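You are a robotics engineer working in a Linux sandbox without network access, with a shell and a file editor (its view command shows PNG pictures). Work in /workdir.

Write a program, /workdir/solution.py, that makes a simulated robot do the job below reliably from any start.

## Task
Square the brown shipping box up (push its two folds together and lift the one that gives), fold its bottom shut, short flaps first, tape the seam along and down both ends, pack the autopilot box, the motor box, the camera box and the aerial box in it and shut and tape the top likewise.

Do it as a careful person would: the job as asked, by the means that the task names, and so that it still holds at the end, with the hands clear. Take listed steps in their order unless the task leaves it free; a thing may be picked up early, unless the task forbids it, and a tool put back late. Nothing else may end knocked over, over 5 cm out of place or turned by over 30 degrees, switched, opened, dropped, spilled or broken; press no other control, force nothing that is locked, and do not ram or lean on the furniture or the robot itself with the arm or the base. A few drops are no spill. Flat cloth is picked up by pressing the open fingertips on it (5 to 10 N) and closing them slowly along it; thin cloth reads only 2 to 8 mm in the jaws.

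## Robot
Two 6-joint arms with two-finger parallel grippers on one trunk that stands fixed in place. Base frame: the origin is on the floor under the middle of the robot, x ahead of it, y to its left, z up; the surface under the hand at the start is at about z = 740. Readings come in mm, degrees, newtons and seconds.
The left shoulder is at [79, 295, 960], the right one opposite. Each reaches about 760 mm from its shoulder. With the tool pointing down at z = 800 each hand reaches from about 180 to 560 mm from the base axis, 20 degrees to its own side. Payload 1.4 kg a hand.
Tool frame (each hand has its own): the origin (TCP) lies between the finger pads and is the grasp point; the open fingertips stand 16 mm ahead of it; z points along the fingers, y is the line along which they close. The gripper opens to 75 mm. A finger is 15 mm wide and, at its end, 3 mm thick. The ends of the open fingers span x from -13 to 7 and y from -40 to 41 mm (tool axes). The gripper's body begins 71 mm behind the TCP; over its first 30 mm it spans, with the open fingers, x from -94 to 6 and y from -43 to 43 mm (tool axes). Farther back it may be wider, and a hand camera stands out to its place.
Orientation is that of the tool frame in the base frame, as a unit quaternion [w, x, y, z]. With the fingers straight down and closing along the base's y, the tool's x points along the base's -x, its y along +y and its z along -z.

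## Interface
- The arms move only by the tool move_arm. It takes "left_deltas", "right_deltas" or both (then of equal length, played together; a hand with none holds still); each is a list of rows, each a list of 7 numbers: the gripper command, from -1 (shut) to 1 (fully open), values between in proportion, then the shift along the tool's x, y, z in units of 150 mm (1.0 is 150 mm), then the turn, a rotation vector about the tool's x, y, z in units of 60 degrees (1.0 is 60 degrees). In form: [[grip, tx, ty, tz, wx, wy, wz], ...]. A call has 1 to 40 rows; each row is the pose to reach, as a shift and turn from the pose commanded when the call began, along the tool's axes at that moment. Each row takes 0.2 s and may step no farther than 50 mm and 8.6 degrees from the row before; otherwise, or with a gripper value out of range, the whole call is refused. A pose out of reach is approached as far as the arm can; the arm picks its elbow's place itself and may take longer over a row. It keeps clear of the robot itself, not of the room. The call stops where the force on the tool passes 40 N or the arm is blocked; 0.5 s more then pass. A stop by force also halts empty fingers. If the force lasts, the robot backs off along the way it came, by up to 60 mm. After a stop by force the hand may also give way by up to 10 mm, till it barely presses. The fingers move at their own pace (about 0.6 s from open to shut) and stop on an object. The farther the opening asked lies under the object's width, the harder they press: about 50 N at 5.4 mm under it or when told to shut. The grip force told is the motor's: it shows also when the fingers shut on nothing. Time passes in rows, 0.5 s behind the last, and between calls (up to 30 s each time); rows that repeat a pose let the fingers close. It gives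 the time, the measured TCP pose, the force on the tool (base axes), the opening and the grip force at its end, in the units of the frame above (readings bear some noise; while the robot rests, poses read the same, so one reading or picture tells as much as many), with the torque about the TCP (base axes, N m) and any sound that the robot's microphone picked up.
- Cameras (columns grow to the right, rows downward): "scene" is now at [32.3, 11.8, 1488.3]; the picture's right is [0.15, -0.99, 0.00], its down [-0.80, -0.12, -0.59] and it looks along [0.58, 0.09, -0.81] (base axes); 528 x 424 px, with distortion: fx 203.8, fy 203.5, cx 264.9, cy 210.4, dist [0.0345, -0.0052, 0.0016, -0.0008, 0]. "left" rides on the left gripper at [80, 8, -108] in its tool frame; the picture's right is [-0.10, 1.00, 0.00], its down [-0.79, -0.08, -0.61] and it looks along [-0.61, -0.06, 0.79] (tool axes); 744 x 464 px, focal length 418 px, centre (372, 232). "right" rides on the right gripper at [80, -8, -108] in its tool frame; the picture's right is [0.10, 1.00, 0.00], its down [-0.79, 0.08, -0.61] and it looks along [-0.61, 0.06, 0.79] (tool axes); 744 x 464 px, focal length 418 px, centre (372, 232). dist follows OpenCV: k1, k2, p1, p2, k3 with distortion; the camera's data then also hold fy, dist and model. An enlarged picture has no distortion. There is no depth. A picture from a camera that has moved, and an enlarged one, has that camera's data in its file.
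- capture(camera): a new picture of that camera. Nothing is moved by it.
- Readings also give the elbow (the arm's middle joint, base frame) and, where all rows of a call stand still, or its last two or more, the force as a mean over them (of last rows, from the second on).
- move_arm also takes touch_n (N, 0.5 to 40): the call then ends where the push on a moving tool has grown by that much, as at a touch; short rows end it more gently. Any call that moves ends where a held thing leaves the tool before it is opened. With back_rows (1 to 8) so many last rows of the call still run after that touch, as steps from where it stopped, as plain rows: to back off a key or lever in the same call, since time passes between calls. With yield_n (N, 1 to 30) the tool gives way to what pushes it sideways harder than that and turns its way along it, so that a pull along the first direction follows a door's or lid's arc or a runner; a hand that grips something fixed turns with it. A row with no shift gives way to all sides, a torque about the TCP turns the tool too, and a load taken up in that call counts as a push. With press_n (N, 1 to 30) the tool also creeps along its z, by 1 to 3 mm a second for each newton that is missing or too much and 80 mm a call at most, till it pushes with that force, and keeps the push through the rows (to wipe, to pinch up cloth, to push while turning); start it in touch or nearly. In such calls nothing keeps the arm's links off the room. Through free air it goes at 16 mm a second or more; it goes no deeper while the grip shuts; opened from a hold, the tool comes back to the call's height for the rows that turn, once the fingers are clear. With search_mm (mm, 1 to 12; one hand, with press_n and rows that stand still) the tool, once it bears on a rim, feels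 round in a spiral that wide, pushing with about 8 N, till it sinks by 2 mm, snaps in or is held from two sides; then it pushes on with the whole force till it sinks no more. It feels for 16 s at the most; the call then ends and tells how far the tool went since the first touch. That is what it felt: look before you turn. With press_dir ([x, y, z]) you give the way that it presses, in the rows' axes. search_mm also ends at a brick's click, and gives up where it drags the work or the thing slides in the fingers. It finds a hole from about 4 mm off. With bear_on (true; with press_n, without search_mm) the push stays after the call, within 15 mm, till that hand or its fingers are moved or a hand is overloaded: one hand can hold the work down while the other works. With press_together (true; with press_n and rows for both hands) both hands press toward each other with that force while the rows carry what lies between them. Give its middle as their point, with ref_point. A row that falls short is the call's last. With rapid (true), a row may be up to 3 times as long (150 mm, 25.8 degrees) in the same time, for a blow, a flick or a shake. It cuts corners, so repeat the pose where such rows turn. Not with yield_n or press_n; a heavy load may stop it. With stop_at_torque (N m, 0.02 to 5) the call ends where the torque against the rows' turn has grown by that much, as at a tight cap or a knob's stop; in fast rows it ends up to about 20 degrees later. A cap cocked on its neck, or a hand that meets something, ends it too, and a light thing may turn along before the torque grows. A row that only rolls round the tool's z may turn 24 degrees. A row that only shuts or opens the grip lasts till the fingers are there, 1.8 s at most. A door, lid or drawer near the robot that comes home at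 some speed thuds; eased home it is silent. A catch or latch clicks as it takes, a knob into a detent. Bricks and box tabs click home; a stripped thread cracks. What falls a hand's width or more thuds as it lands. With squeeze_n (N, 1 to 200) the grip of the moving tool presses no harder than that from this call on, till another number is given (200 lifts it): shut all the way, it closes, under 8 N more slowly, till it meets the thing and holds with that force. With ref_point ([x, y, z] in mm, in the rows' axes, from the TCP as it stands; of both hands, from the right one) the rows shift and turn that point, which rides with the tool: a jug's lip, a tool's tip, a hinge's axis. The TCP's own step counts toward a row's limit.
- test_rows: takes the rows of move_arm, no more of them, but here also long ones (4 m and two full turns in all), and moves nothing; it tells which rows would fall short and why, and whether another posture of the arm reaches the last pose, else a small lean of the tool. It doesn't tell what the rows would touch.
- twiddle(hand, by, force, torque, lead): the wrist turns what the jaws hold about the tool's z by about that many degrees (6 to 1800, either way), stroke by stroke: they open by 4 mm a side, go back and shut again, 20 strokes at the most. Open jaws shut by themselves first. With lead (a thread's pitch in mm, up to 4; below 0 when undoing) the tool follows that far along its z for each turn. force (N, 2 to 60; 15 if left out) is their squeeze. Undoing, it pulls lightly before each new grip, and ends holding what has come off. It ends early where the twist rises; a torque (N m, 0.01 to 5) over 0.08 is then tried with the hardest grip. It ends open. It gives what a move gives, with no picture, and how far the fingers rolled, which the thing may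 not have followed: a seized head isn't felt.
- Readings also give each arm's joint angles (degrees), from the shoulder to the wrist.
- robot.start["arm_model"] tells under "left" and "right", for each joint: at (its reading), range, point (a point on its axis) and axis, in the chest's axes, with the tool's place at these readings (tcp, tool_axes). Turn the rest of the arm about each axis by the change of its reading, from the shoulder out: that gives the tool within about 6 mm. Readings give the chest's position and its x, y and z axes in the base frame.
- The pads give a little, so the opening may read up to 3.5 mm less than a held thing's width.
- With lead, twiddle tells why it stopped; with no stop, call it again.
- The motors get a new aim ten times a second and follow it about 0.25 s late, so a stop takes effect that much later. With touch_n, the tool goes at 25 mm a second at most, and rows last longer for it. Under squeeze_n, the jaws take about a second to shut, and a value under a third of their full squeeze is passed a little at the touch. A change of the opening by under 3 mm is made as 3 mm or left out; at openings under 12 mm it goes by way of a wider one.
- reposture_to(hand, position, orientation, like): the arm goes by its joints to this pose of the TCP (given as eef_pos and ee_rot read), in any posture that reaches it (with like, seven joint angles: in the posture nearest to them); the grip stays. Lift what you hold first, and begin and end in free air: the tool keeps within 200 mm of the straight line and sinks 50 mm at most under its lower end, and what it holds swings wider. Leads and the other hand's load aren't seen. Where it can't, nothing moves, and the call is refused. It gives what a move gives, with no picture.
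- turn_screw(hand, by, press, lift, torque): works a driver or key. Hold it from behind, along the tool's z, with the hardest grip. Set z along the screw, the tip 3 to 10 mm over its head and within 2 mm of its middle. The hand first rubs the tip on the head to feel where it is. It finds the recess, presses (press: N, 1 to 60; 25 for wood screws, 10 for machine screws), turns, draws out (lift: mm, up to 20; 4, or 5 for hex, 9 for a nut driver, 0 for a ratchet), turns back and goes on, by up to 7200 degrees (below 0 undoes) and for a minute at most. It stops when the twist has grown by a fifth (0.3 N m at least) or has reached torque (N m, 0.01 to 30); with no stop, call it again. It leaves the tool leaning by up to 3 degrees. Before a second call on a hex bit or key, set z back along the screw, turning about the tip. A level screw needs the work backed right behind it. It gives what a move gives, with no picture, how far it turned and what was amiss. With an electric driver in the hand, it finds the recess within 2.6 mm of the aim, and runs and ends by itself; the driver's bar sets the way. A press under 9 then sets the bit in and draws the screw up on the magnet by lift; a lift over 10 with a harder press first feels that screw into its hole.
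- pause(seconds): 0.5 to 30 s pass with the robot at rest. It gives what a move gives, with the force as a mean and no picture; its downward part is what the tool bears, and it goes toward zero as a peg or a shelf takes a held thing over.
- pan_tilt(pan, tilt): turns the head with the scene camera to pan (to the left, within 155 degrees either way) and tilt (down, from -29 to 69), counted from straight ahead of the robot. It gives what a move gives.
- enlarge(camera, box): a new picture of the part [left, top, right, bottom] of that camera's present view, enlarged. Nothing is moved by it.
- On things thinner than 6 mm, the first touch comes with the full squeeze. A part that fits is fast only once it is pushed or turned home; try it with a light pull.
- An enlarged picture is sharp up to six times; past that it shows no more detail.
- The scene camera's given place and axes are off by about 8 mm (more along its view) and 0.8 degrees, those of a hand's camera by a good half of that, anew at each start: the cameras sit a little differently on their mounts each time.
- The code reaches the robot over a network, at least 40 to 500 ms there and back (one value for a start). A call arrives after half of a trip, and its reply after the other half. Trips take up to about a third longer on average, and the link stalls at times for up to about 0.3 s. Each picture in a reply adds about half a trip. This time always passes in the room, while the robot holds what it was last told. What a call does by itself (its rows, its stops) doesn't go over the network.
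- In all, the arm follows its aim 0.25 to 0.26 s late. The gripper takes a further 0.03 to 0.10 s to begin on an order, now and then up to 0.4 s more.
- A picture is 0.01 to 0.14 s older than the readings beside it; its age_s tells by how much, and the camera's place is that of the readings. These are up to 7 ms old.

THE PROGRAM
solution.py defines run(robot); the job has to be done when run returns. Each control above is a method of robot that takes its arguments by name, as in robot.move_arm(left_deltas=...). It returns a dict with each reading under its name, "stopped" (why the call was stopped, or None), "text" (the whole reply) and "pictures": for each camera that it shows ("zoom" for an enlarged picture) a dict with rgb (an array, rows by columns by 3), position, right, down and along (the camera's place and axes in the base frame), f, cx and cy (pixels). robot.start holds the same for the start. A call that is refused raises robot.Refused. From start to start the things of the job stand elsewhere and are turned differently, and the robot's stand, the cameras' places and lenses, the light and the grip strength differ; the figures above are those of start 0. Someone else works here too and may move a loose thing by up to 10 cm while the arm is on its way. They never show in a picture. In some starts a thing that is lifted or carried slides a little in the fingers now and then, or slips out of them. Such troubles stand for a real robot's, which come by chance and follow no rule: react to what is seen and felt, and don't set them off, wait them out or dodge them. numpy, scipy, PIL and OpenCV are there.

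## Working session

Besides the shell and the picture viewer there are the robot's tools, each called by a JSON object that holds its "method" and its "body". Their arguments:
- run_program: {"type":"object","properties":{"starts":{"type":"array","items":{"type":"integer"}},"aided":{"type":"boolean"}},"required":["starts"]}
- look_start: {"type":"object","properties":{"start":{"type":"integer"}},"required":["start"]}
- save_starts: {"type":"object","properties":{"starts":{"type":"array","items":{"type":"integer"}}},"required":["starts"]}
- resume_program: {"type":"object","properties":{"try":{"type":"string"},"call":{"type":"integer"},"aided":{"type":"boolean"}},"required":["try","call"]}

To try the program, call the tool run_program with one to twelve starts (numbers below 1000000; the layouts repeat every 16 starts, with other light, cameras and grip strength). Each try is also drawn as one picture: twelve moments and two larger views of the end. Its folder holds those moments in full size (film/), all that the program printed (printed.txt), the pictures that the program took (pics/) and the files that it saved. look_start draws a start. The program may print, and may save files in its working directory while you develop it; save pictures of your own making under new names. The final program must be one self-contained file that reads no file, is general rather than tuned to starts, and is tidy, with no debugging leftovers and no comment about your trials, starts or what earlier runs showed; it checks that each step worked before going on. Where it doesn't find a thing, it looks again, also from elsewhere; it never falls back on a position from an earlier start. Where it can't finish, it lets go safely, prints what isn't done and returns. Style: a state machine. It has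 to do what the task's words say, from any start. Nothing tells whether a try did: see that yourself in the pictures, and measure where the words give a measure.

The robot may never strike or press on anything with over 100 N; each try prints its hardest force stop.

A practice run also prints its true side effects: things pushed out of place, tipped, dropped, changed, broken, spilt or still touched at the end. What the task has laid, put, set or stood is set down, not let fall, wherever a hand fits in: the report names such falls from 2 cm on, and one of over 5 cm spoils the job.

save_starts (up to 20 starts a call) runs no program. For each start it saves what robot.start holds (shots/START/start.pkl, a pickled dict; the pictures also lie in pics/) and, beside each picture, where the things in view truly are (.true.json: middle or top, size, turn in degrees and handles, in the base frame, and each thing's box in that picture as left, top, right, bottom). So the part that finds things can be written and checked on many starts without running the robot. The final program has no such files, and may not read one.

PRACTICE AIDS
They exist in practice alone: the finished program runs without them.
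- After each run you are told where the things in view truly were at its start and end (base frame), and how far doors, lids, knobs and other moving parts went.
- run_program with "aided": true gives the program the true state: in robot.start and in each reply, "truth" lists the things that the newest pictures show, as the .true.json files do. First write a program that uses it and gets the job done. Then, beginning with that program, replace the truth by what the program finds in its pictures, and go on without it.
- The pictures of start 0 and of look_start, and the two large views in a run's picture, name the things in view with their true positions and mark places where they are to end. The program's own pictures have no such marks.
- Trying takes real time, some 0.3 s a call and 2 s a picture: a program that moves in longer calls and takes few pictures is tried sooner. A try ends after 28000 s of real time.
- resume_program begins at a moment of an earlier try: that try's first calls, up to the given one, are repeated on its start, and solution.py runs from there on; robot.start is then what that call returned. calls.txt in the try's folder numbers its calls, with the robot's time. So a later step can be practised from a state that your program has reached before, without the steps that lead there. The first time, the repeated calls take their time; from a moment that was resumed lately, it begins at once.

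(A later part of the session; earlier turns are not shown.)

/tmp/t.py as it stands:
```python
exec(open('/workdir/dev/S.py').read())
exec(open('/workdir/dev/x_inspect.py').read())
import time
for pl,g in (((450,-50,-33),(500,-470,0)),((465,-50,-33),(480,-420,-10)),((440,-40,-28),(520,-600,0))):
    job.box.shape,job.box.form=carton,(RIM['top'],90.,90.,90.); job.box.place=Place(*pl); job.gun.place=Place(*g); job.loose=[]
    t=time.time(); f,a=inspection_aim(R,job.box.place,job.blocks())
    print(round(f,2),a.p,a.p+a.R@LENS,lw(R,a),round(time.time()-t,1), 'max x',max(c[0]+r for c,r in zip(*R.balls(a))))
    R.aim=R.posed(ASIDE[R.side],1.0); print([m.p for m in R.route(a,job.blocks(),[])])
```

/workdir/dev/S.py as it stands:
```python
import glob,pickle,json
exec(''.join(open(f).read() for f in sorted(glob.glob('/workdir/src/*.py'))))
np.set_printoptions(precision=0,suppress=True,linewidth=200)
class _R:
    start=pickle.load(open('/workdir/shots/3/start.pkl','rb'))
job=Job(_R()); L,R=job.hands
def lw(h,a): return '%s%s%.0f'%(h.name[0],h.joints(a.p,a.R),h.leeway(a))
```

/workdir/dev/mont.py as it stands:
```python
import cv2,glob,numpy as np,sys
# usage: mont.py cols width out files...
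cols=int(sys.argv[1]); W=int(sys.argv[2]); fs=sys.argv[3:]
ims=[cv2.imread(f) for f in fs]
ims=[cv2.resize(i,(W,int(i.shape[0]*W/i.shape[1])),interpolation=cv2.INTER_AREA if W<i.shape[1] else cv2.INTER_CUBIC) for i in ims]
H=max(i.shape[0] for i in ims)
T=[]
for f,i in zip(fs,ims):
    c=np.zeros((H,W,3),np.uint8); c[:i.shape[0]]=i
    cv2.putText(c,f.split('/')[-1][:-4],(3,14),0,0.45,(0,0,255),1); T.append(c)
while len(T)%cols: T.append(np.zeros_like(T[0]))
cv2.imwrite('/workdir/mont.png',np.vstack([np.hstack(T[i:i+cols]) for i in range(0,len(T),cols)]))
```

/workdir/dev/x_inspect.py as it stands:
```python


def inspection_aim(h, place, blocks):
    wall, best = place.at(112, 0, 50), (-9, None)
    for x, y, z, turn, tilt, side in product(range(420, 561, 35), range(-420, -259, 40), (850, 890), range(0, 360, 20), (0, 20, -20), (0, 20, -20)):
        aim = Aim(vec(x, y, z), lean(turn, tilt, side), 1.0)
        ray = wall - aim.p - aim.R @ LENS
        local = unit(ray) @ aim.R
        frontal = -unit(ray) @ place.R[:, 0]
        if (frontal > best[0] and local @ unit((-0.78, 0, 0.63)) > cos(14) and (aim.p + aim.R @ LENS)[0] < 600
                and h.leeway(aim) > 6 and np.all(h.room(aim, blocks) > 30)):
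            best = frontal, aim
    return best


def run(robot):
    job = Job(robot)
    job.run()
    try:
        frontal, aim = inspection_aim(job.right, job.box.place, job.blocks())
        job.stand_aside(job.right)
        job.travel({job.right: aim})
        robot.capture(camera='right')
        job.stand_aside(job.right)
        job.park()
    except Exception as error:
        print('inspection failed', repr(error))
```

```bash
cd /workdir; sed -i 's/range(420, 561, 35)/range(420, 526, 35)/' dev/x_inspect.py; python3 /tmp/t.py; cat bak/solution_108.py dev/x_inspect.py > solution.py; python3 -m py_compile solution.py && echo ok
```

```text
0.51 [ 525. -340.  850.] [ 544. -450.  924.] r[  -7.   52.   58.   76.   71. -108.]7 0.3 max x 594.7834292595641
[array([ 301., -412., 1013.]), array([ 525., -340.,  850.]), array([ 525., -340.,  850.])]
0.47 [ 525. -340.  850.] [ 544. -450.  924.] r[  -7.   52.   58.   76.   71. -108.]7 0.2 max x 594.7834292595641
[array([ 301., -412., 1013.]), array([ 525., -340.,  850.]), array([ 525., -340.,  850.])]
0.45 [ 525. -340.  850.] [ 544. -450.  924.] r[  -7.   52.   58.   76.   71. -108.]7 0.3 max x 594.7834292595641
[array([ 301., -412., 1013.]), array([ 525., -340.,  850.]), array([ 525., -340.,  850.])]
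ok
```

{"method": "run_program", "body": {"starts": [512,513,514,515,516,518,519,520,521,522,524,527]}}

```text
start 512: the program ran to its end; ended at 1274 s after 745 calls; force stops 0; side effects: none; picture: runs/109_start512/film.png
truly, at the start (base frame, mm): brown shipping box middle [480.0, -45.0, 742.0], turned -90.0 degrees; autopilot box middle [521.0, 154.0, 755.0], turned -159.0 degrees; brown shipping box inside top [435.0, -45.0, 818.0], turned -90.0 degrees; motor box middle [712.0, 251.0, 760.0], turned 121.0 degrees; camera box middle [673.0, 111.0, 757.0], turned 44.0 degrees; aerial box middle [602.0, 276.0, 755.0], turned -121.0 degrees; brown shipping box front bottom flap middle [391.0, -45.0, 742.0], turned to 0.0 degrees (shut 90.0, open 0.0); brown shipping box left bottom flap middle [395.0, -10.0, 748.0], turned to 0.0 degrees (shut 90.0, open 0.0); brown shipping box back bottom flap middle [391.0, -195.0, 751.0], turned to 0.0 degrees (shut 90.0, open 0.0); brown shipping box left wall middle [480.0, -10.0, 748.0], turned to 2.0 degrees (shut 90.0, open 0.0); brown shipping box back wall middle [480.0, -195.0, 751.0], turned to 178.0 degrees (shut 90.0, open 0.0); brown shipping box front top flap middle [569.0, -45.0, 742.0], turned to 0.0 degrees (shut 90.0, open 0.0); brown shipping box left top flap middle [565.0, -10.0, 748.0], turned to 0.0 degrees (shut 90.0, open 0.0); brown shipping box back top flap middle [569.0, -195.0, 751.0], turned to 0.0 degrees (shut 90.0, open 0.0)
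truly, at the end (base frame, mm): brown shipping box middle [504.0, -52.0, 792.0], turned -38.0 degrees; aerial box middle [528.0, -112.0, 762.0], turned 147.0 degrees
truly, parts that move: brown shipping box front bottom flap turns from 90 (shut) to 0 (open) degrees: 0 at the start, -1 to 90.3 on the way, 90 at the end; brown shipping box left bottom flap turns from 90 (shut) to 0 (open) degrees: 0 at the start, -0.7 to 150.3 on the way, 89.7 at the end; brown shipping box back bottom flap turns from 90 (shut) to 0 (open) degrees: 0 at the start, 0 to 90.3 on the way, 90 at the end; brown shipping box left wall turns from 90 (shut) to 0 (open) degrees: 2 at the start, 2 to 135 on the way, 90.3 at the end; brown shipping box back wall turns from 90 (shut) to 0 (open) degrees: 178 at the start, 45 to 178 on the way, 89.7 at the end; brown shipping box front top flap turns from 90 (shut) to 0 (open) degrees: 0 at the start, -8.3 to 90.3 on the way, 90.3 at the end; brown shipping box left top flap turns from 90 (shut) to 0 (open) degrees: 0 at the start, -1.5 to 143.6 on the way, 90 at the end; brown shipping box back top flap turns from 90 (shut) to 0 (open) degrees: 0 at the start, -9.9 to 90.3 on the way, 90 at the end

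start 513: the program ran to its end; ended at 1467 s after 732 calls; force stops 0; side effects: none; picture: runs/109_start513/film.png
truly, at the start (base frame, mm): autopilot box middle [307.0, 15.0, 755.0], turned -75.0 degrees; brown shipping box inside top [377.0, -313.0, 818.0], turned -1.0 degrees; motor box middle [243.0, -93.0, 760.0], turned -96.0 degrees; camera box middle [407.0, 35.0, 757.0], turned 126.0 degrees; aerial box middle [556.0, 53.0, 755.0], turned -120.0 degrees; brown shipping box left bottom flap middle [341.0, -353.0, 748.0], turned to 0.0 degrees (shut 90.0, open 0.0); brown shipping box front bottom flap middle [376.0, -357.0, 742.0], turned to 0.0 degrees (shut 90.0, open 0.0); brown shipping box left wall middle [343.0, -268.0, 748.0], turned to 2.0 degrees (shut 90.0, open 0.0); brown shipping box left top flap middle [344.0, -183.0, 748.0], turned to 0.0 degrees (shut 90.0, open 0.0); brown shipping box front top flap middle [379.0, -179.0, 742.0], turned to 0.0 degrees (shut 90.0, open 0.0); brown shipping box back bottom flap middle [526.0, -359.0, 751.0], turned to 0.0 degrees (shut 90.0, open 0.0); brown shipping box back wall middle [528.0, -270.0, 751.0], turned to 178.0 degrees (shut 90.0, open 0.0); brown shipping box back top flap middle [529.0, -182.0, 751.0], turned to 0.0 degrees (shut 90.0, open 0.0); red tape gun middle [420.0, -653.0, 769.0], turned -20.0 degrees
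truly, at the end (base frame, mm): brown shipping box middle [514.0, -62.0, 792.0], turned -40.0 degrees; aerial box middle [531.0, -123.0, 762.0], turned 141.0 degrees
truly, parts that move: brown shipping box left bottom flap turns from 90 (shut) to 0 (open) degrees: 0 at the start, -0.7 to 150.8 on the way, 89.7 at the end; brown shipping box front bottom flap turns from 90 (shut) to 0 (open) degrees: 0 at the start, -1.5 to 90.4 on the way, 90 at the end; brown shipping box left wall turns from 90 (shut) to 0 (open) degrees: 2 at the start, 2 to 135 on the way, 90.2 at the end; brown shipping box left top flap turns from 90 (shut) to 0 (open) degrees: 0 at the start, -1.5 to 143.7 on the way, 90 at the end; brown shipping box front top flap turns from 90 (shut) to 0 (open) degrees: 0 at the start, -8.5 to 90.3 on the way, 90.3 at the end; brown shipping box back bottom flap turns from 90 (shut) to 0 (open) degrees: 0 at the start, 0 to 90.4 on the way, 90 at the end; brown shipping box back wall turns from 90 (shut) to 0 (open) degrees: 178 at the start, 45 to 178 on the way, 89.8 at the end; brown shipping box back top flap turns from 90 (shut) to 0 (open) degrees: 0 at the start, -10.3 to 90.3 on the way, 89.8 at the end

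start 514: the program ran to its end; ended at 1110 s after 700 calls; force stops 0; side effects: none; picture: runs/109_start514/film.png
truly, at the start (base frame, mm): brown shipping box middle [433.0, -257.0, 742.0], turned -90.0 degrees; autopilot box middle [479.0, 141.0, 755.0], turned -3.0 degrees; brown shipping box inside top [389.0, -258.0, 818.0], turned -90.0 degrees; motor box middle [324.0, 155.0, 760.0], turned 19.0 degrees; camera box middle [385.0, -77.0, 757.0], turned 33.0 degrees; aerial box middle [539.0, 46.0, 755.0], turned -146.0 degrees; brown shipping box left bottom flap middle [348.0, -223.0, 748.0], turned to 0.0 degrees (shut 90.0, open 0.0); brown shipping box front bottom flap middle [345.0, -258.0, 742.0], turned to 0.0 degrees (shut 90.0, open 0.0); brown shipping box left wall middle [433.0, -222.0, 748.0], turned to 2.0 degrees (shut 90.0, open 0.0); brown shipping box left top flap middle [518.0, -221.0, 748.0], turned to 0.0 degrees (shut 90.0, open 0.0); brown shipping box back bottom flap middle [346.0, -408.0, 751.0], turned to 0.0 degrees (shut 90.0, open 0.0); brown shipping box front top flap middle [522.0, -257.0, 742.0], turned to 0.0 degrees (shut 90.0, open 0.0); brown shipping box back wall middle [435.0, -407.0, 751.0], turned to 178.0 degrees (shut 90.0, open 0.0); brown shipping box back top flap middle [523.0, -406.0, 751.0], turned to 0.0 degrees (shut 90.0, open 0.0); leaflet middle [741.0, -241.0, 873.0], turned -94.0 degrees
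truly, at the end (base frame, mm): brown shipping box middle [515.0, -54.0, 792.0], turned -40.0 degrees; aerial box middle [538.0, -113.0, 762.0], turned 140.0 degrees
truly, parts that move: brown shipping box left bottom flap turns from 90 (shut) to 0 (open) degrees: 0 at the start, -0.7 to 154.3 on the way, 89.7 at the end; brown shipping box front bottom flap turns from 90 (shut) to 0 (open) degrees: 0 at the start, -1.5 to 90.4 on the way, 90 at the end; brown shipping box left wall turns from 90 (shut) to 0 (open) degrees: 2 at the start, 2 to 135 on the way, 90.3 at the end; brown shipping box left top flap turns from 90 (shut) to 0 (open) degrees: 0 at the start, -1.5 to 143.6 on the way, 90 at the end; brown shipping box back bottom flap turns from 90 (shut) to 0 (open) degrees: 0 at the start, 0 to 90.4 on the way, 90 at the end; brown shipping box front top flap turns from 90 (shut) to 0 (open) degrees: 0 at the start, -7 to 90.3 on the way, 90.3 at the end; brown shipping box back wall turns from 90 (shut) to 0 (open) degrees: 178 at the start, 45 to 178 on the way, 89.7 at the end; brown shipping box back top flap turns from 90 (shut) to 0 (open) degrees: 0 at the start, -10 to 90.3 on the way, 89.9 at the end

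start 515: the program ran to its end; ended at 1045 s after 697 calls; force stops 0; side effects: none; picture: runs/109_start515/film.png
truly, at the start (base frame, mm): brown shipping box middle [433.0, -64.0, 742.0], turned -90.0 degrees; autopilot box middle [334.0, 151.0, 755.0], turned 113.0 degrees; brown shipping box inside top [389.0, -64.0, 818.0], turned -90.0 degrees; motor box middle [576.0, 230.0, 760.0], turned 79.0 degrees; camera box middle [478.0, 144.0, 757.0], turned 5.0 degrees; aerial box middle [615.0, 132.0, 755.0], turned -86.0 degrees; brown shipping box left bottom flap middle [348.0, -29.0, 748.0], turned to 0.0 degrees (shut 90.0, open 0.0); brown shipping box front bottom flap middle [344.0, -64.0, 742.0], turned to 0.0 degrees (shut 90.0, open 0.0); brown shipping box left wall middle [433.0, -29.0, 748.0], turned to 2.0 degrees (shut 90.0, open 0.0); brown shipping box back bottom flap middle [344.0, -214.0, 751.0], turned to 0.0 degrees (shut 90.0, open 0.0); brown shipping box left top flap middle [518.0, -29.0, 748.0], turned to 0.0 degrees (shut 90.0, open 0.0); brown shipping box back wall middle [433.0, -214.0, 751.0], turned to 178.0 degrees (shut 90.0, open 0.0); brown shipping box front top flap middle [522.0, -64.0, 742.0], turned to 0.0 degrees (shut 90.0, open 0.0); brown shipping box back top flap middle [522.0, -214.0, 751.0], turned to 0.0 degrees (shut 90.0, open 0.0)
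truly, at the end (base frame, mm): brown shipping box middle [515.0, -48.0, 792.0], turned -37.0 degrees; aerial box middle [541.0, -104.0, 762.0], turned 148.0 degrees
truly, parts that move: brown shipping box left bottom flap turns from 90 (shut) to 0 (open) degrees: 0 at the start, 0 to 152.7 on the way, 89.7 at the end; brown shipping box front bottom flap turns from 90 (shut) to 0 (open) degrees: 0 at the start, -0.6 to 90.3 on the way, 90 at the end; brown shipping box left wall turns from 90 (shut) to 0 (open) degrees: 2 at the start, 2 to 135 on the way, 90.3 at the end; brown shipping box back bottom flap turns from 90 (shut) to 0 (open) degrees: 0 at the start, 0 to 90.4 on the way, 90 at the end; brown shipping box left top flap turns from 90 (shut) to 0 (open) degrees: 0 at the start, -1.5 to 143.6 on the way, 90 at the end; brown shipping box back wall turns from 90 (shut) to 0 (open) degrees: 178 at the start, 45 to 178 on the way, 89.7 at the end; brown shipping box front top flap turns from 90 (shut) to 0 (open) degrees: 0 at the start, -7.2 to 90.3 on the way, 90.3 at the end; brown shipping box back top flap turns from 90 (shut) to 0 (open) degrees: 0 at the start, -10.5 to 90.3 on the way, 90 at the end
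clear: the autopilot box is no longer where it was

start 516: the program ran to its end; ended at 1108 s after 668 calls; force stops 0; side effects: none; picture: runs/109_start516/film.png
truly, at the start (base frame, mm): brown shipping box middle [406.0, -73.0, 742.0], turned -60.0 degrees; autopilot box middle [319.0, 166.0, 755.0], turned 80.0 degrees; brown shipping box inside top [367.0, -96.0, 818.0], turned -60.0 degrees; motor box middle [428.0, 309.0, 760.0], turned 86.0 degrees; camera box middle [341.0, 288.0, 757.0], turned -178.0 degrees; aerial box middle [480.0, 168.0, 755.0], turned -115.0 degrees; brown shipping box left bottom flap middle [315.0, -86.0, 748.0], turned to 0.0 degrees (shut 90.0, open 0.0); brown shipping box front bottom flap middle [329.0, -118.0, 742.0], turned to 0.0 degrees (shut 90.0, open 0.0); brown shipping box left wall middle [388.0, -43.0, 748.0], turned to 2.0 degrees (shut 90.0, open 0.0); brown shipping box back bottom flap middle [405.0, -247.0, 751.0], turned to 0.0 degrees (shut 90.0, open 0.0); brown shipping box left top flap middle [461.0, 0.0, 748.0], turned to 0.0 degrees (shut 90.0, open 0.0); brown shipping box front top flap middle [482.0, -28.0, 742.0], turned to 0.0 degrees (shut 90.0, open 0.0); brown shipping box back wall middle [482.0, -202.0, 751.0], turned to 178.0 degrees (shut 90.0, open 0.0); brown shipping box back top flap middle [558.0, -157.0, 751.0], turned to 0.0 degrees (shut 90.0, open 0.0)
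truly, at the end (base frame, mm): brown shipping box middle [505.0, -54.0, 792.0], turned -38.0 degrees; aerial box middle [528.0, -114.0, 762.0], turned 146.0 degrees
truly, parts that move: brown shipping box left bottom flap turns from 90 (shut) to 0 (open) degrees: 0 at the start, -1 to 152.7 on the way, 89.7 at the end; brown shipping box front bottom flap turns from 90 (shut) to 0 (open) degrees: 0 at the start, -0.8 to 90.3 on the way, 90 at the end; brown shipping box left wall turns from 90 (shut) to 0 (open) degrees: 2 at the start, 2 to 135 on the way, 90.2 at the end; brown shipping box back bottom flap turns from 90 (shut) to 0 (open) degrees: 0 at the start, 0 to 90.3 on the way, 90 at the end; brown shipping box left top flap turns from 90 (shut) to 0 (open) degrees: 0 at the start, -1.5 to 143.1 on the way, 90 at the end; brown shipping box front top flap turns from 90 (shut) to 0 (open) degrees: 0 at the start, -7.2 to 90.3 on the way, 90.3 at the end; brown shipping box back wall turns from 90 (shut) to 0 (open) degrees: 178 at the start, 45 to 178 on the way, 89.8 at the end; brown shipping box back top flap turns from 90 (shut) to 0 (open) degrees: 0 at the start, -10 to 90.3 on the way, 90.1 at the end
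clear: the aerial box is no longer where it was

start 518: the program ran to its end; ended at 1381 s after 722 calls; force stops 0; side effects: none; picture: runs/109_start518/film.png
truly, at the start (base frame, mm): brown shipping box middle [279.0, -163.0, 742.0], turned -76.0 degrees; autopilot box middle [461.0, -108.0, 755.0], turned 83.0 degrees; brown shipping box inside top [236.0, -174.0, 818.0], turned -76.0 degrees; motor box middle [404.0, 94.0, 760.0], turned 108.0 degrees; camera box middle [302.0, 110.0, 757.0], turned 57.0 degrees; aerial box middle [573.0, 82.0, 755.0], turned -11.0 degrees; brown shipping box back wall middle [314.0, -309.0, 751.0], turned to 178.0 degrees (shut 90.0, open 0.0); brown shipping box back top flap middle [401.0, -288.0, 751.0], turned to 0.0 degrees (shut 90.0, open 0.0); brown shipping box back bottom flap middle [228.0, -330.0, 751.0], turned to 0.0 degrees (shut 90.0, open 0.0); brown shipping box front top flap middle [365.0, -143.0, 742.0], turned to 0.0 degrees (shut 90.0, open 0.0); brown shipping box left wall middle [271.0, -129.0, 748.0], turned to 2.0 degrees (shut 90.0, open 0.0); brown shipping box left top flap middle [353.0, -109.0, 748.0], turned to 0.0 degrees (shut 90.0, open 0.0); brown shipping box front bottom flap middle [193.0, -184.0, 742.0], turned to 0.0 degrees (shut 90.0, open 0.0); brown shipping box left bottom flap middle [188.0, -149.0, 748.0], turned to 0.0 degrees (shut 90.0, open 0.0); red tape gun middle [417.0, -525.0, 769.0], turned -4.0 degrees; leaflet middle [699.0, -212.0, 873.0], turned -78.0 degrees
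truly, at the end (base frame, mm): brown shipping box middle [498.0, -49.0, 792.0], turned -36.0 degrees; aerial box middle [523.0, -107.0, 762.0], turned -31.0 degrees; red tape gun middle [421.0, -530.0, 769.0], turned -2.0 degrees
truly, parts that move: brown shipping box back wall turns from 90 (shut) to 0 (open) degrees: 178 at the start, 45 to 178 on the way, 89.7 at the end; brown shipping box back top flap turns from 90 (shut) to 0 (open) degrees: 0 at the start, -9.4 to 90.3 on the way, 89.9 at the end; brown shipping box back bottom flap turns from 90 (shut) to 0 (open) degrees: 0 at the start, -1.3 to 90.4 on the way, 90 at the end; brown shipping box front top flap turns from 90 (shut) to 0 (open) degrees: 0 at the start, -7.5 to 90.3 on the way, 90.3 at the end; brown shipping box left wall turns from 90 (shut) to 0 (open) degrees: 2 at the start, 2 to 135 on the way, 90.3 at the end; brown shipping box left top flap turns from 90 (shut) to 0 (open) degrees: 0 at the start, -1 to 143.6 on the way, 90 at the end; brown shipping box front bottom flap turns from 90 (shut) to 0 (open) degrees: 0 at the start, 0 to 90.4 on the way, 90 at the end; brown shipping box left bottom flap turns from 90 (shut) to 0 (open) degrees: 0 at the start, -0.7 to 157.1 on the way, 89.7 at the end
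pack: the shipping box has been moved
pack: the motor box is no longer where it was

start 519: the program ran to its end; ended at 1077 s after 676 calls; force stops 0; side effects: none; picture: runs/109_start519/film.png
truly, at the start (base frame, mm): brown shipping box middle [517.0, -102.0, 742.0], turned -82.0 degrees; autopilot box middle [574.0, 237.0, 755.0], turned 15.0 degrees; brown shipping box inside top [473.0, -108.0, 818.0], turned -82.0 degrees; motor box middle [379.0, 159.0, 760.0], turned -34.0 degrees; camera box middle [491.0, 109.0, 757.0], turned 153.0 degrees; aerial box middle [611.0, 132.0, 755.0], turned 28.0 degrees; brown shipping box front bottom flap middle [429.0, -114.0, 742.0], turned to 0.0 degrees (shut 90.0, open 0.0); brown shipping box left bottom flap middle [428.0, -78.0, 748.0], turned to 0.0 degrees (shut 90.0, open 0.0); brown shipping box back bottom flap middle [449.0, -262.0, 751.0], turned to 0.0 degrees (shut 90.0, open 0.0); brown shipping box left wall middle [512.0, -67.0, 748.0], turned to 2.0 degrees (shut 90.0, open 0.0); brown shipping box back wall middle [537.0, -250.0, 751.0], turned to 178.0 degrees (shut 90.0, open 0.0); brown shipping box left top flap middle [596.0, -55.0, 748.0], turned to 0.0 degrees (shut 90.0, open 0.0); brown shipping box front top flap middle [605.0, -90.0, 742.0], turned to 0.0 degrees (shut 90.0, open 0.0); brown shipping box back top flap middle [625.0, -238.0, 751.0], turned to 0.0 degrees (shut 90.0, open 0.0)
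truly, at the end (base frame, mm): brown shipping box middle [500.0, -49.0, 792.0], turned -36.0 degrees; aerial box middle [526.0, -101.0, 762.0], turned -29.0 degrees
truly, parts that move: brown shipping box front bottom flap turns from 90 (shut) to 0 (open) degrees: 0 at the start, -0.3 to 90.3 on the way, 90 at the end; brown shipping box left bottom flap turns from 90 (shut) to 0 (open) degrees: 0 at the start, -0.9 to 152.3 on the way, 89.7 at the end; brown shipping box back bottom flap turns from 90 (shut) to 0 (open) degrees: 0 at the start, 0 to 90.4 on the way, 90 at the end; brown shipping box left wall turns from 90 (shut) to 0 (open) degrees: 2 at the start, 2 to 135 on the way, 90.3 at the end; brown shipping box back wall turns from 90 (shut) to 0 (open) degrees: 178 at the start, 45 to 178 on the way, 89.7 at the end; brown shipping box left top flap turns from 90 (shut) to 0 (open) degrees: 0 at the start, -1.5 to 143.5 on the way, 90 at the end; brown shipping box front top flap turns from 90 (shut) to 0 (open) degrees: 0 at the start, -7.8 to 90.3 on the way, 90.3 at the end; brown shipping box back top flap turns from 90 (shut) to 0 (open) degrees: 0 at the start, -10.5 to 90.3 on the way, 90 at the end

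start 520: the program ran to its end; ended at 1121 s after 649 calls; force stops 0; side effects: none; picture: runs/109_start520/film.png
truly, at the start (base frame, mm): brown shipping box middle [432.0, -5.0, 742.0], turned -74.0 degrees; autopilot box middle [319.0, 205.0, 755.0], turned -103.0 degrees; brown shipping box inside top [389.0, -17.0, 818.0], turned -74.0 degrees; motor box middle [700.0, 182.0, 760.0], turned 86.0 degrees; camera box middle [434.0, 303.0, 757.0], turned -150.0 degrees; aerial box middle [536.0, 271.0, 755.0], turned 127.0 degrees; brown shipping box back bottom flap middle [387.0, -173.0, 751.0], turned to 0.0 degrees (shut 90.0, open 0.0); brown shipping box front bottom flap middle [346.0, -28.0, 742.0], turned to 0.0 degrees (shut 90.0, open 0.0); brown shipping box left bottom flap middle [341.0, 6.0, 748.0], turned to 0.0 degrees (shut 90.0, open 0.0); brown shipping box back wall middle [472.0, -149.0, 751.0], turned to 178.0 degrees (shut 90.0, open 0.0); brown shipping box left wall middle [423.0, 29.0, 748.0], turned to 2.0 degrees (shut 90.0, open 0.0); brown shipping box back top flap middle [558.0, -125.0, 751.0], turned to 0.0 degrees (shut 90.0, open 0.0); brown shipping box front top flap middle [518.0, 19.0, 742.0], turned to 0.0 degrees (shut 90.0, open 0.0); brown shipping box left top flap middle [504.0, 52.0, 748.0], turned to 0.0 degrees (shut 90.0, open 0.0); red tape gun middle [488.0, -440.0, 769.0], turned -5.0 degrees
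truly, at the end (base frame, mm): brown shipping box middle [509.0, -51.0, 792.0], turned -38.0 degrees; aerial box middle [534.0, -110.0, 762.0], turned 151.0 degrees
truly, parts that move: brown shipping box back bottom flap turns from 90 (shut) to 0 (open) degrees: 0 at the start, -0.1 to 90.3 on the way, 90 at the end; brown shipping box front bottom flap turns from 90 (shut) to 0 (open) degrees: 0 at the start, -0.7 to 90.3 on the way, 90 at the end; brown shipping box left bottom flap turns from 90 (shut) to 0 (open) degrees: 0 at the start, -0.8 to 151.9 on the way, 89.7 at the end; brown shipping box back wall turns from 90 (shut) to 0 (open) degrees: 178 at the start, 45 to 178 on the way, 89.7 at the end; brown shipping box left wall turns from 90 (shut) to 0 (open) degrees: 2 at the start, 2 to 135 on the way, 90.3 at the end; brown shipping box back top flap turns from 90 (shut) to 0 (open) degrees: 0 at the start, -9.5 to 90.3 on the way, 89.9 at the end; brown shipping box front top flap turns from 90 (shut) to 0 (open) degrees: 0 at the start, -7.3 to 90.3 on the way, 90.3 at the end; brown shipping box left top flap turns from 90 (shut) to 0 (open) degrees: 0 at the start, -1.5 to 143.6 on the way, 90 at the end

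start 521: the program ran to its end; ended at 308 s after 209 calls; force stops 0; side effects: spares board was dropped, not set down; autopilot box was let fall 11 cm into its place; picture: runs/109_start521/film.png
truly, at the start (base frame, mm): brown shipping box middle [439.0, -217.0, 742.0], turned -60.0 degrees; autopilot box middle [618.0, 56.0, 755.0], turned 27.0 degrees; brown shipping box inside top [400.0, -239.0, 818.0], turned -60.0 degrees; motor box middle [471.0, -26.0, 760.0], turned -90.0 degrees; camera box middle [331.0, 7.0, 757.0], turned -120.0 degrees; aerial box middle [367.0, 169.0, 755.0], turned 8.0 degrees; brown shipping box left bottom flap middle [348.0, -229.0, 748.0], turned to 0.0 degrees (shut 90.0, open 0.0); brown shipping box front bottom flap middle [362.0, -261.0, 742.0], turned to 0.0 degrees (shut 90.0, open 0.0); brown shipping box left wall middle [422.0, -187.0, 748.0], turned to 2.0 degrees (shut 90.0, open 0.0); brown shipping box back bottom flap middle [437.0, -391.0, 751.0], turned to 0.0 degrees (shut 90.0, open 0.0); brown shipping box left top flap middle [495.0, -144.0, 748.0], turned to 0.0 degrees (shut 90.0, open 0.0); brown shipping box back wall middle [514.0, -347.0, 751.0], turned to 178.0 degrees (shut 90.0, open 0.0); brown shipping box front top flap middle [516.0, -173.0, 742.0], turned to 0.0 degrees (shut 90.0, open 0.0); brown shipping box back top flap middle [591.0, -303.0, 751.0], turned to 0.0 degrees (shut 90.0, open 0.0)
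truly, at the end (base frame, mm): brown shipping box middle [439.0, -217.0, 742.0], turned -60.0 degrees; autopilot box middle [513.0, 262.0, 755.0], turned -86.0 degrees; brown shipping box inside top [400.0, -239.0, 818.0], turned -60.0 degrees; motor box middle [610.0, 264.0, 760.0], turned -93.0 degrees; camera box middle [311.0, 176.0, 757.0], turned -99.0 degrees; aerial box middle [380.0, 243.0, 755.0], turned 9.0 degrees
truly, parts that move: brown shipping box left bottom flap turns from 90 (shut) to 0 (open) degrees: 0 at the start, 0 to 0 on the way, 0 at the end; brown shipping box front bottom flap turns from 90 (shut) to 0 (open) degrees: 0 at the start, 0 to 0 on the way, 0 at the end; brown shipping box left wall turns from 90 (shut) to 0 (open) degrees: 2 at the start, 2 to 2 on the way, 2 at the end; brown shipping box back bottom flap turns from 90 (shut) to 0 (open) degrees: 0 at the start, 0 to 0 on the way, 0 at the end; brown shipping box left top flap turns from 90 (shut) to 0 (open) degrees: 0 at the start, 0 to 0 on the way, 0 at the end; brown shipping box back wall turns from 90 (shut) to 0 (open) degrees: 178 at the start, 178 to 178 on the way, 178 at the end; brown shipping box front top flap turns from 90 (shut) to 0 (open) degrees: 0 at the start, 0 to 0 on the way, 0 at the end; brown shipping box back top flap turns from 90 (shut) to 0 (open) degrees: 0 at the start, 0 to 0 on the way, 0 at the end
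clear: the aerial box is no longer where it was
clear: a move was stopped: stopped in row 22 (left hand): the held thing left the tool; the commanded pose is now the measured one
not done: square the box up, shut its bottom, tape its bottom, pack the small boxes, shut its top, tape its top, put the tape gun back

start 522: the program ran to its end; ended at 1122 s after 705 calls; force stops 0; side effects: none; picture: runs/109_start522/film.png
truly, at the start (base frame, mm): brown shipping box middle [344.0, -114.0, 742.0], turned -5.0 degrees; autopilot box middle [303.0, 138.0, 755.0], turned -157.0 degrees; brown shipping box inside top [340.0, -159.0, 818.0], turned -5.0 degrees; motor box middle [379.0, 233.0, 760.0], turned -9.0 degrees; camera box middle [422.0, 124.0, 757.0], turned -176.0 degrees; aerial box middle [539.0, 126.0, 755.0], turned 8.0 degrees; brown shipping box left wall middle [309.0, -111.0, 748.0], turned to 2.0 degrees (shut 90.0, open 0.0); brown shipping box left bottom flap middle [301.0, -196.0, 748.0], turned to 0.0 degrees (shut 90.0, open 0.0); brown shipping box front bottom flap middle [336.0, -203.0, 742.0], turned to 0.0 degrees (shut 90.0, open 0.0); brown shipping box left top flap middle [317.0, -26.0, 748.0], turned to 0.0 degrees (shut 90.0, open 0.0); brown shipping box front top flap middle [352.0, -26.0, 742.0], turned to 0.0 degrees (shut 90.0, open 0.0); brown shipping box back wall middle [493.0, -128.0, 751.0], turned to 178.0 degrees (shut 90.0, open 0.0); brown shipping box back bottom flap middle [485.0, -216.0, 751.0], turned to 0.0 degrees (shut 90.0, open 0.0); brown shipping box back top flap middle [502.0, -40.0, 751.0], turned to 0.0 degrees (shut 90.0, open 0.0); red tape gun middle [415.0, -470.0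, 769.0], turned -10.0 degrees
truly, at the end (base frame, mm): brown shipping box middle [507.0, -49.0, 792.0], turned -37.0 degrees; aerial box middle [529.0, -105.0, 762.0], turned -29.0 degrees; red tape gun middle [419.0, -473.0, 769.0], turned -8.0 degrees
truly, parts that move: brown shipping box left wall turns from 90 (shut) to 0 (open) degrees: 2 at the start, 2 to 135 on the way, 90.2 at the end; brown shipping box left bottom flap turns from 90 (shut) to 0 (open) degrees: 0 at the start, -1.1 to 153.7 on the way, 89.7 at the end; brown shipping box front bottom flap turns from 90 (shut) to 0 (open) degrees: 0 at the start, 0 to 90.3 on the way, 90 at the end; brown shipping box left top flap turns from 90 (shut) to 0 (open) degrees: 0 at the start, -1.5 to 143.6 on the way, 90 at the end; brown shipping box front top flap turns from 90 (shut) to 0 (open) degrees: 0 at the start, -8 to 90.3 on the way, 90.3 at the end; brown shipping box back wall turns from 90 (shut) to 0 (open) degrees: 178 at the start, 45 to 178 on the way, 89.8 at the end; brown shipping box back bottom flap turns from 90 (shut) to 0 (open) degrees: 0 at the start, -0.4 to 90.4 on the way, 90 at the end; brown shipping box back top flap turns from 90 (shut) to 0 (open) degrees: 0 at the start, -10.9 to 90.3 on the way, 89.9 at the end
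clear: a move was stopped: stopped in row 3 (left hand): the held thing left the tool; the commanded pose is now the measured one
clear: a move was stopped: stopped in row 3 (left hand): the held thing left the tool; the commanded pose is now the measured one

start 524: the program ran to its end; ended at 960 s after 622 calls; force stops 0; side effects: none; picture: runs/109_start524/film.png
truly, at the start (base frame, mm): brown shipping box middle [460.0, 26.0, 742.0], turned -81.0 degrees; autopilot box middle [297.0, 362.0, 755.0], turned 94.0 degrees; brown shipping box inside top [416.0, 19.0, 818.0], turned -81.0 degrees; motor box middle [429.0, 304.0, 760.0], turned -36.0 degrees; camera box middle [603.0, 285.0, 757.0], turned -61.0 degrees; aerial box middle [256.0, 121.0, 755.0], turned -14.0 degrees; brown shipping box left bottom flap middle [370.0, 47.0, 748.0], turned to 0.0 degrees (shut 90.0, open 0.0); brown shipping box front bottom flap middle [372.0, 12.0, 742.0], turned to 0.0 degrees (shut 90.0, open 0.0); brown shipping box back bottom flap middle [397.0, -136.0, 751.0], turned to 0.0 degrees (shut 90.0, open 0.0); brown shipping box left wall middle [454.0, 61.0, 748.0], turned to 2.0 degrees (shut 90.0, open 0.0); brown shipping box back wall middle [485.0, -122.0, 751.0], turned to 178.0 degrees (shut 90.0, open 0.0); brown shipping box left top flap middle [538.0, 75.0, 748.0], turned to 0.0 degrees (shut 90.0, open 0.0); brown shipping box front top flap middle [547.0, 41.0, 742.0], turned to 0.0 degrees (shut 90.0, open 0.0); brown shipping box back top flap middle [572.0, -107.0, 751.0], turned to 0.0 degrees (shut 90.0, open 0.0)
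truly, at the end (base frame, mm): brown shipping box middle [504.0, -53.0, 792.0], turned -38.0 degrees; aerial box middle [529.0, -112.0, 762.0], turned -31.0 degrees; red tape gun middle [443.0, -506.0, 769.0], turned 27.0 degrees
truly, parts that move: brown shipping box left bottom flap turns from 90 (shut) to 0 (open) degrees: 0 at the start, -0.2 to 152.5 on the way, 89.7 at the end; brown shipping box front bottom flap turns from 90 (shut) to 0 (open) degrees: 0 at the start, -0.1 to 90.3 on the way, 90 at the end; brown shipping box back bottom flap turns from 90 (shut) to 0 (open) degrees: 0 at the start, -0.2 to 90.3 on the way, 90 at the end; brown shipping box left wall turns from 90 (shut) to 0 (open) degrees: 2 at the start, 2 to 135 on the way, 90.3 at the end; brown shipping box back wall turns from 90 (shut) to 0 (open) degrees: 178 at the start, 45 to 178 on the way, 89.7 at the end; brown shipping box left top flap turns from 90 (shut) to 0 (open) degrees: 0 at the start, -1.5 to 143.6 on the way, 90 at the end; brown shipping box front top flap turns from 90 (shut) to 0 (open) degrees: 0 at the start, -8 to 90.3 on the way, 90.3 at the end; brown shipping box back top flap turns from 90 (shut) to 0 (open) degrees: 0 at the start, -10.3 to 90.3 on the way, 90 at the end

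start 527: the program ran to its end; ended at 1156 s after 715 calls; force stops 0; side effects: none; picture: runs/109_start527/film.png
truly, at the start (base frame, mm): brown shipping box middle [523.0, -105.0, 742.0], turned -96.0 degrees; autopilot box middle [482.0, 142.0, 755.0], turned -44.0 degrees; brown shipping box inside top [479.0, -101.0, 818.0], turned -96.0 degrees; motor box middle [442.0, 344.0, 760.0], turned -57.0 degrees; camera box middle [638.0, 44.0, 757.0], turned 52.0 degrees; aerial box middle [656.0, 183.0, 755.0], turned 163.0 degrees; brown shipping box front bottom flap middle [435.0, -97.0, 742.0], turned to 0.0 degrees (shut 90.0, open 0.0); brown shipping box left bottom flap middle [442.0, -62.0, 748.0], turned to 0.0 degrees (shut 90.0, open 0.0); brown shipping box back bottom flap middle [420.0, -246.0, 751.0], turned to 0.0 degrees (shut 90.0, open 0.0); brown shipping box right bottom flap middle [421.0, -281.0, 744.0], turned to -0.0 degrees (shut 90.0, open 0.0); brown shipping box left wall middle [527.0, -71.0, 748.0], turned to 2.0 degrees (shut 90.0, open 0.0); brown shipping box back wall middle [509.0, -255.0, 751.0], turned to 178.0 degrees (shut 90.0, open 0.0); brown shipping box left top flap middle [611.0, -79.0, 748.0], turned to 0.0 degrees (shut 90.0, open 0.0); brown shipping box front top flap middle [612.0, -114.0, 742.0], turned to 0.0 degrees (shut 90.0, open 0.0); brown shipping box back top flap middle [597.0, -263.0, 751.0], turned to 0.0 degrees (shut 90.0, open 0.0)
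truly, at the end (base frame, mm): brown shipping box middle [509.0, -58.0, 792.0], turned -39.0 degrees; aerial box middle [531.0, -119.0, 762.0], turned 145.0 degrees
truly, parts that move: brown shipping box front bottom flap turns from 90 (shut) to 0 (open) degrees: 0 at the start, -0.2 to 90.3 on the way, 90 at the end; brown shipping box left bottom flap turns from 90 (shut) to 0 (open) degrees: 0 at the start, -1.3 to 152.5 on the way, 89.7 at the end; brown shipping box back bottom flap turns from 90 (shut) to 0 (open) degrees: 0 at the start, 0 to 90.3 on the way, 90 at the end; brown shipping box right bottom flap turns from 90 (shut) to 0 (open) degrees: -0 at the start, -1.3 to 152.4 on the way, 89.7 at the end; brown shipping box left wall turns from 90 (shut) to 0 (open) degrees: 2 at the start, 2 to 135 on the way, 90.3 at the end; brown shipping box back wall turns from 90 (shut) to 0 (open) degrees: 178 at the start, 45 to 178 on the way, 89.7 at the end; brown shipping box left top flap turns from 90 (shut) to 0 (open) degrees: 0 at the start, -1.5 to 143.6 on the way, 90 at the end; brown shipping box front top flap turns from 90 (shut) to 0 (open) degrees: 0 at the start, -8.3 to 90.3 on the way, 90.3 at the end
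pack: the autopilot box does not get to the floor
```

```bash
cd /workdir; cp bak/solution_108.py solution.py; f=""; for d in runs/109_start*; do f="$f $(ls $d/pics/*right*.png | sort -V | tail -1)"; done; python3 dev/mont.py 3 620 $f; cp mont.png far.png; awk '{printf "%s:%s:%s  ", $1,$2,substr($4,1,3)} END{print ""}' runs/109_start521/calls.txt; ls runs/109_start521/pics/*.png | sort -V | xargs -n1 basename | tr '\n' ' '
```

```text
1:1.2:pan  2:1.3:cap  3:1.4:cap  4:4.4:mov  5:4.5:enl  6:4.7:enl  7:6.4:mov  8:6.5:enl  9:6.7:enl  10:9.6:mov  11:9.7:enl  12:9.9:enl  13:13.0:mov  14:13.1:enl  15:13.3:enl  16:15.2:mov  17:15.3:enl  18:15.5:enl  19:19.1:mov  20:19.2:enl  21:19.4:enl  22:22.3:mov  23:22.7:enl  24:22.9:enl  25:24.8:mov  26:24.9:enl  27:25.1:enl  28:31.4:mov  29:32.3:mov  30:32.4:enl  31:33.0:enl  32:33.2:enl  33:33.6:enl  34:33.9:enl  35:34.3:enl  36:34.6:enl  37:35.0:enl  38:35.3:enl  39:36.2:mov  40:36.3:enl  41:36.5:enl  42:36.8:enl  43:37.0:enl  44:40.5:mov  45:40.7:cap  46:42.0:mov  47:43.4:mov  48:46.7:mov  49:47.0:enl  50:47.2:enl  51:47.4:enl  52:47.6:enl  53:53.8:mov  54:54.6:mov  55:54.7:cap  56:56.2:mov  57:57.0:mov  58:57.9:mov  59:60.7:mov  60:61.9:mov  61:68.0:mov  62:69.5:mov  63:70.7:mov  64:75.7:mov  65:75.8:enl  66:76.6:enl  67:76.9:enl  68:77.1:enl  69:83.7:mov  70:84.5:mov  71:84.7:cap  72:86.2:mov  73:89.4:mov  74:90.6:mov  75:93.1:mov  76:94.7:mov  77:96.7:mov  78:101.2:mov  79:101.3:enl  80:101.5:enl  81:101.7:enl  82:102.0:enl  83:107.0:mov  84:107.9:mov  85:108.0:cap  86:109.7:mov  87:112.4:mov  88:116.4:mov  89:116.5:enl  90:116.7:enl  91:116.9:enl  92:117.5:enl  93:122.0:mov  94:122.8:mov  95:122.9:cap  96:124.7:mov  97:127.5:mov  98:130.9:mov  99:131.0:enl  100:131.2:enl  101:131.5:enl  102:132.1:enl  103:136.6:mov  104:137.4:mov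  105:137.5:cap  106:139.4:mov  107:142.2:mov  108:146.2:mov  109:146.4:enl  110:146.6:enl  111:146.8:enl  112:147.3:enl  113:151.8:mov  114:151.9:cap  115:153.6:mov  116:156.4:mov  117:159.9:mov  118:160.0:enl  119:160.2:enl  120:160.4:enl  121:161.0:enl  122:165.1:mov  123:165.2:cap  124:167.0:mov  125:169.8:mov  126:173.9:mov  127:174.0:enl  128:174.2:enl  129:174.4:enl  130:175.0:enl  131:179.7:mov  132:179.8:cap  133:181.5:mov  134:184.4:mov  135:187.8:mov  136:187.9:enl  137:188.1:enl  138:188.3:enl  139:188.9:enl  140:193.0:mov  141:193.1:cap  142:194.9:mov  143:197.7:mov  144:201.8:mov  145:201.9:enl  146:202.1:enl  147:202.3:enl  148:202.9:enl  149:207.6:mov  150:208.6:mov  151:208.7:cap  152:210.4:mov  153:213.2:mov  154:216.9:mov  155:217.0:enl  156:217.2:enl  157:217.4:enl  158:218.0:enl  159:222.1:mov  160:223.0:mov  161:223.1:cap  162:224.8:mov  163:227.7:mov  164:231.9:mov  165:232.0:enl  166:232.2:enl  167:232.4:enl  168:233.0:enl  169:237.7:mov  170:238.5:mov  171:238.6:cap  172:240.3:mov  173:243.4:mov  174:247.0:mov  175:247.1:enl  176:247.3:enl  177:247.5:enl  178:248.1:enl  179:252.1:mov  180:252.9:mov  181:253.1:cap  182:254.8:mov  183:257.6:mov  184:261.9:mov  185:262.0:enl  186:262.2:enl  187:262.4:enl  188:263.1:enl  189:267.8:mov  190:267.9:cap  191:269.6:mov  192:272.5:mov  193:276.1:mov  194:276.2:enl  195:276.5:enl  196:276.7:enl  197:277.3:enl  198:281.4:mov  199:281.5:cap  200:283.2:mov  201:286.1:mov  202:287.3:mov  203:288.7:mov  204:292.0:mov  205:294.7:mov  206:299.9:mov  207:300.0:cap  208:305.4:mov  209:307.8:mov  
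000_left.png 000_right.png 000_scene.png 002_scene.png 003_left.png 005_zoom.png 006_zoom.png 009_zoom.png 010_zoom.png 012_zoom.png 013_zoom.png 016_zoom.png 017_zoom.png 019_zoom.png 020_zoom.png 023_zoom.png 024_zoom.png 026_zoom.png 027_zoom.png 030_zoom.png 031_zoom.png 035_zoom.png 036_zoom.png 037_zoom.png 038_zoom.png 039_zoom.png 040_zoom.png 041_zoom.png 042_zoom.png 043_zoom.png 045_zoom.png 046_zoom.png 048_zoom.png 049_zoom.png 051_left.png 056_zoom.png 057_zoom.png 059_zoom.png 060_zoom.png 064_left.png 077_zoom.png 078_zoom.png 079_zoom.png 080_zoom.png 084_left.png 095_zoom.png 096_zoom.png 097_zoom.png 098_zoom.png 102_left.png 107_zoom.png 108_zoom.png 109_zoom.png 110_zoom.png 114_left.png 119_zoom.png 120_zoom.png 121_zoom.png 122_zoom.png 125_left.png 130_zoom.png 131_zoom.png 132_zoom.png 134_zoom.png 136_left.png 141_zoom.png 142_zoom.png 143_zoom.png 144_zoom.png 147_left.png 152_zoom.png 153_zoom.png 154_zoom.png 155_zoom.png 157_left.png 162_zoom.png 163_zoom.png 164_zoom.png 165_zoom.png 167_left.png 172_zoom.png 173_zoom.png 174_zoom.png 175_zoom.png 179_left.png 183_zoom.png 184_zoom.png 185_zoom.png 186_zoom.png 190_left.png 194_zoom.png 195_zoom.png 196_zoom.png 197_zoom.png 201_left.png 205_zoom.png 206_zoom.png 207_zoom.png 208_zoom.png 212_left.png 216_zoom.png 217_zoom.png 218_zoom.png 219_zoom.png 222_left.png 226_zoom.png 227_zoom.png 228_zoom.png 229_zoom.png 231_left.png 241_right.png 
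```

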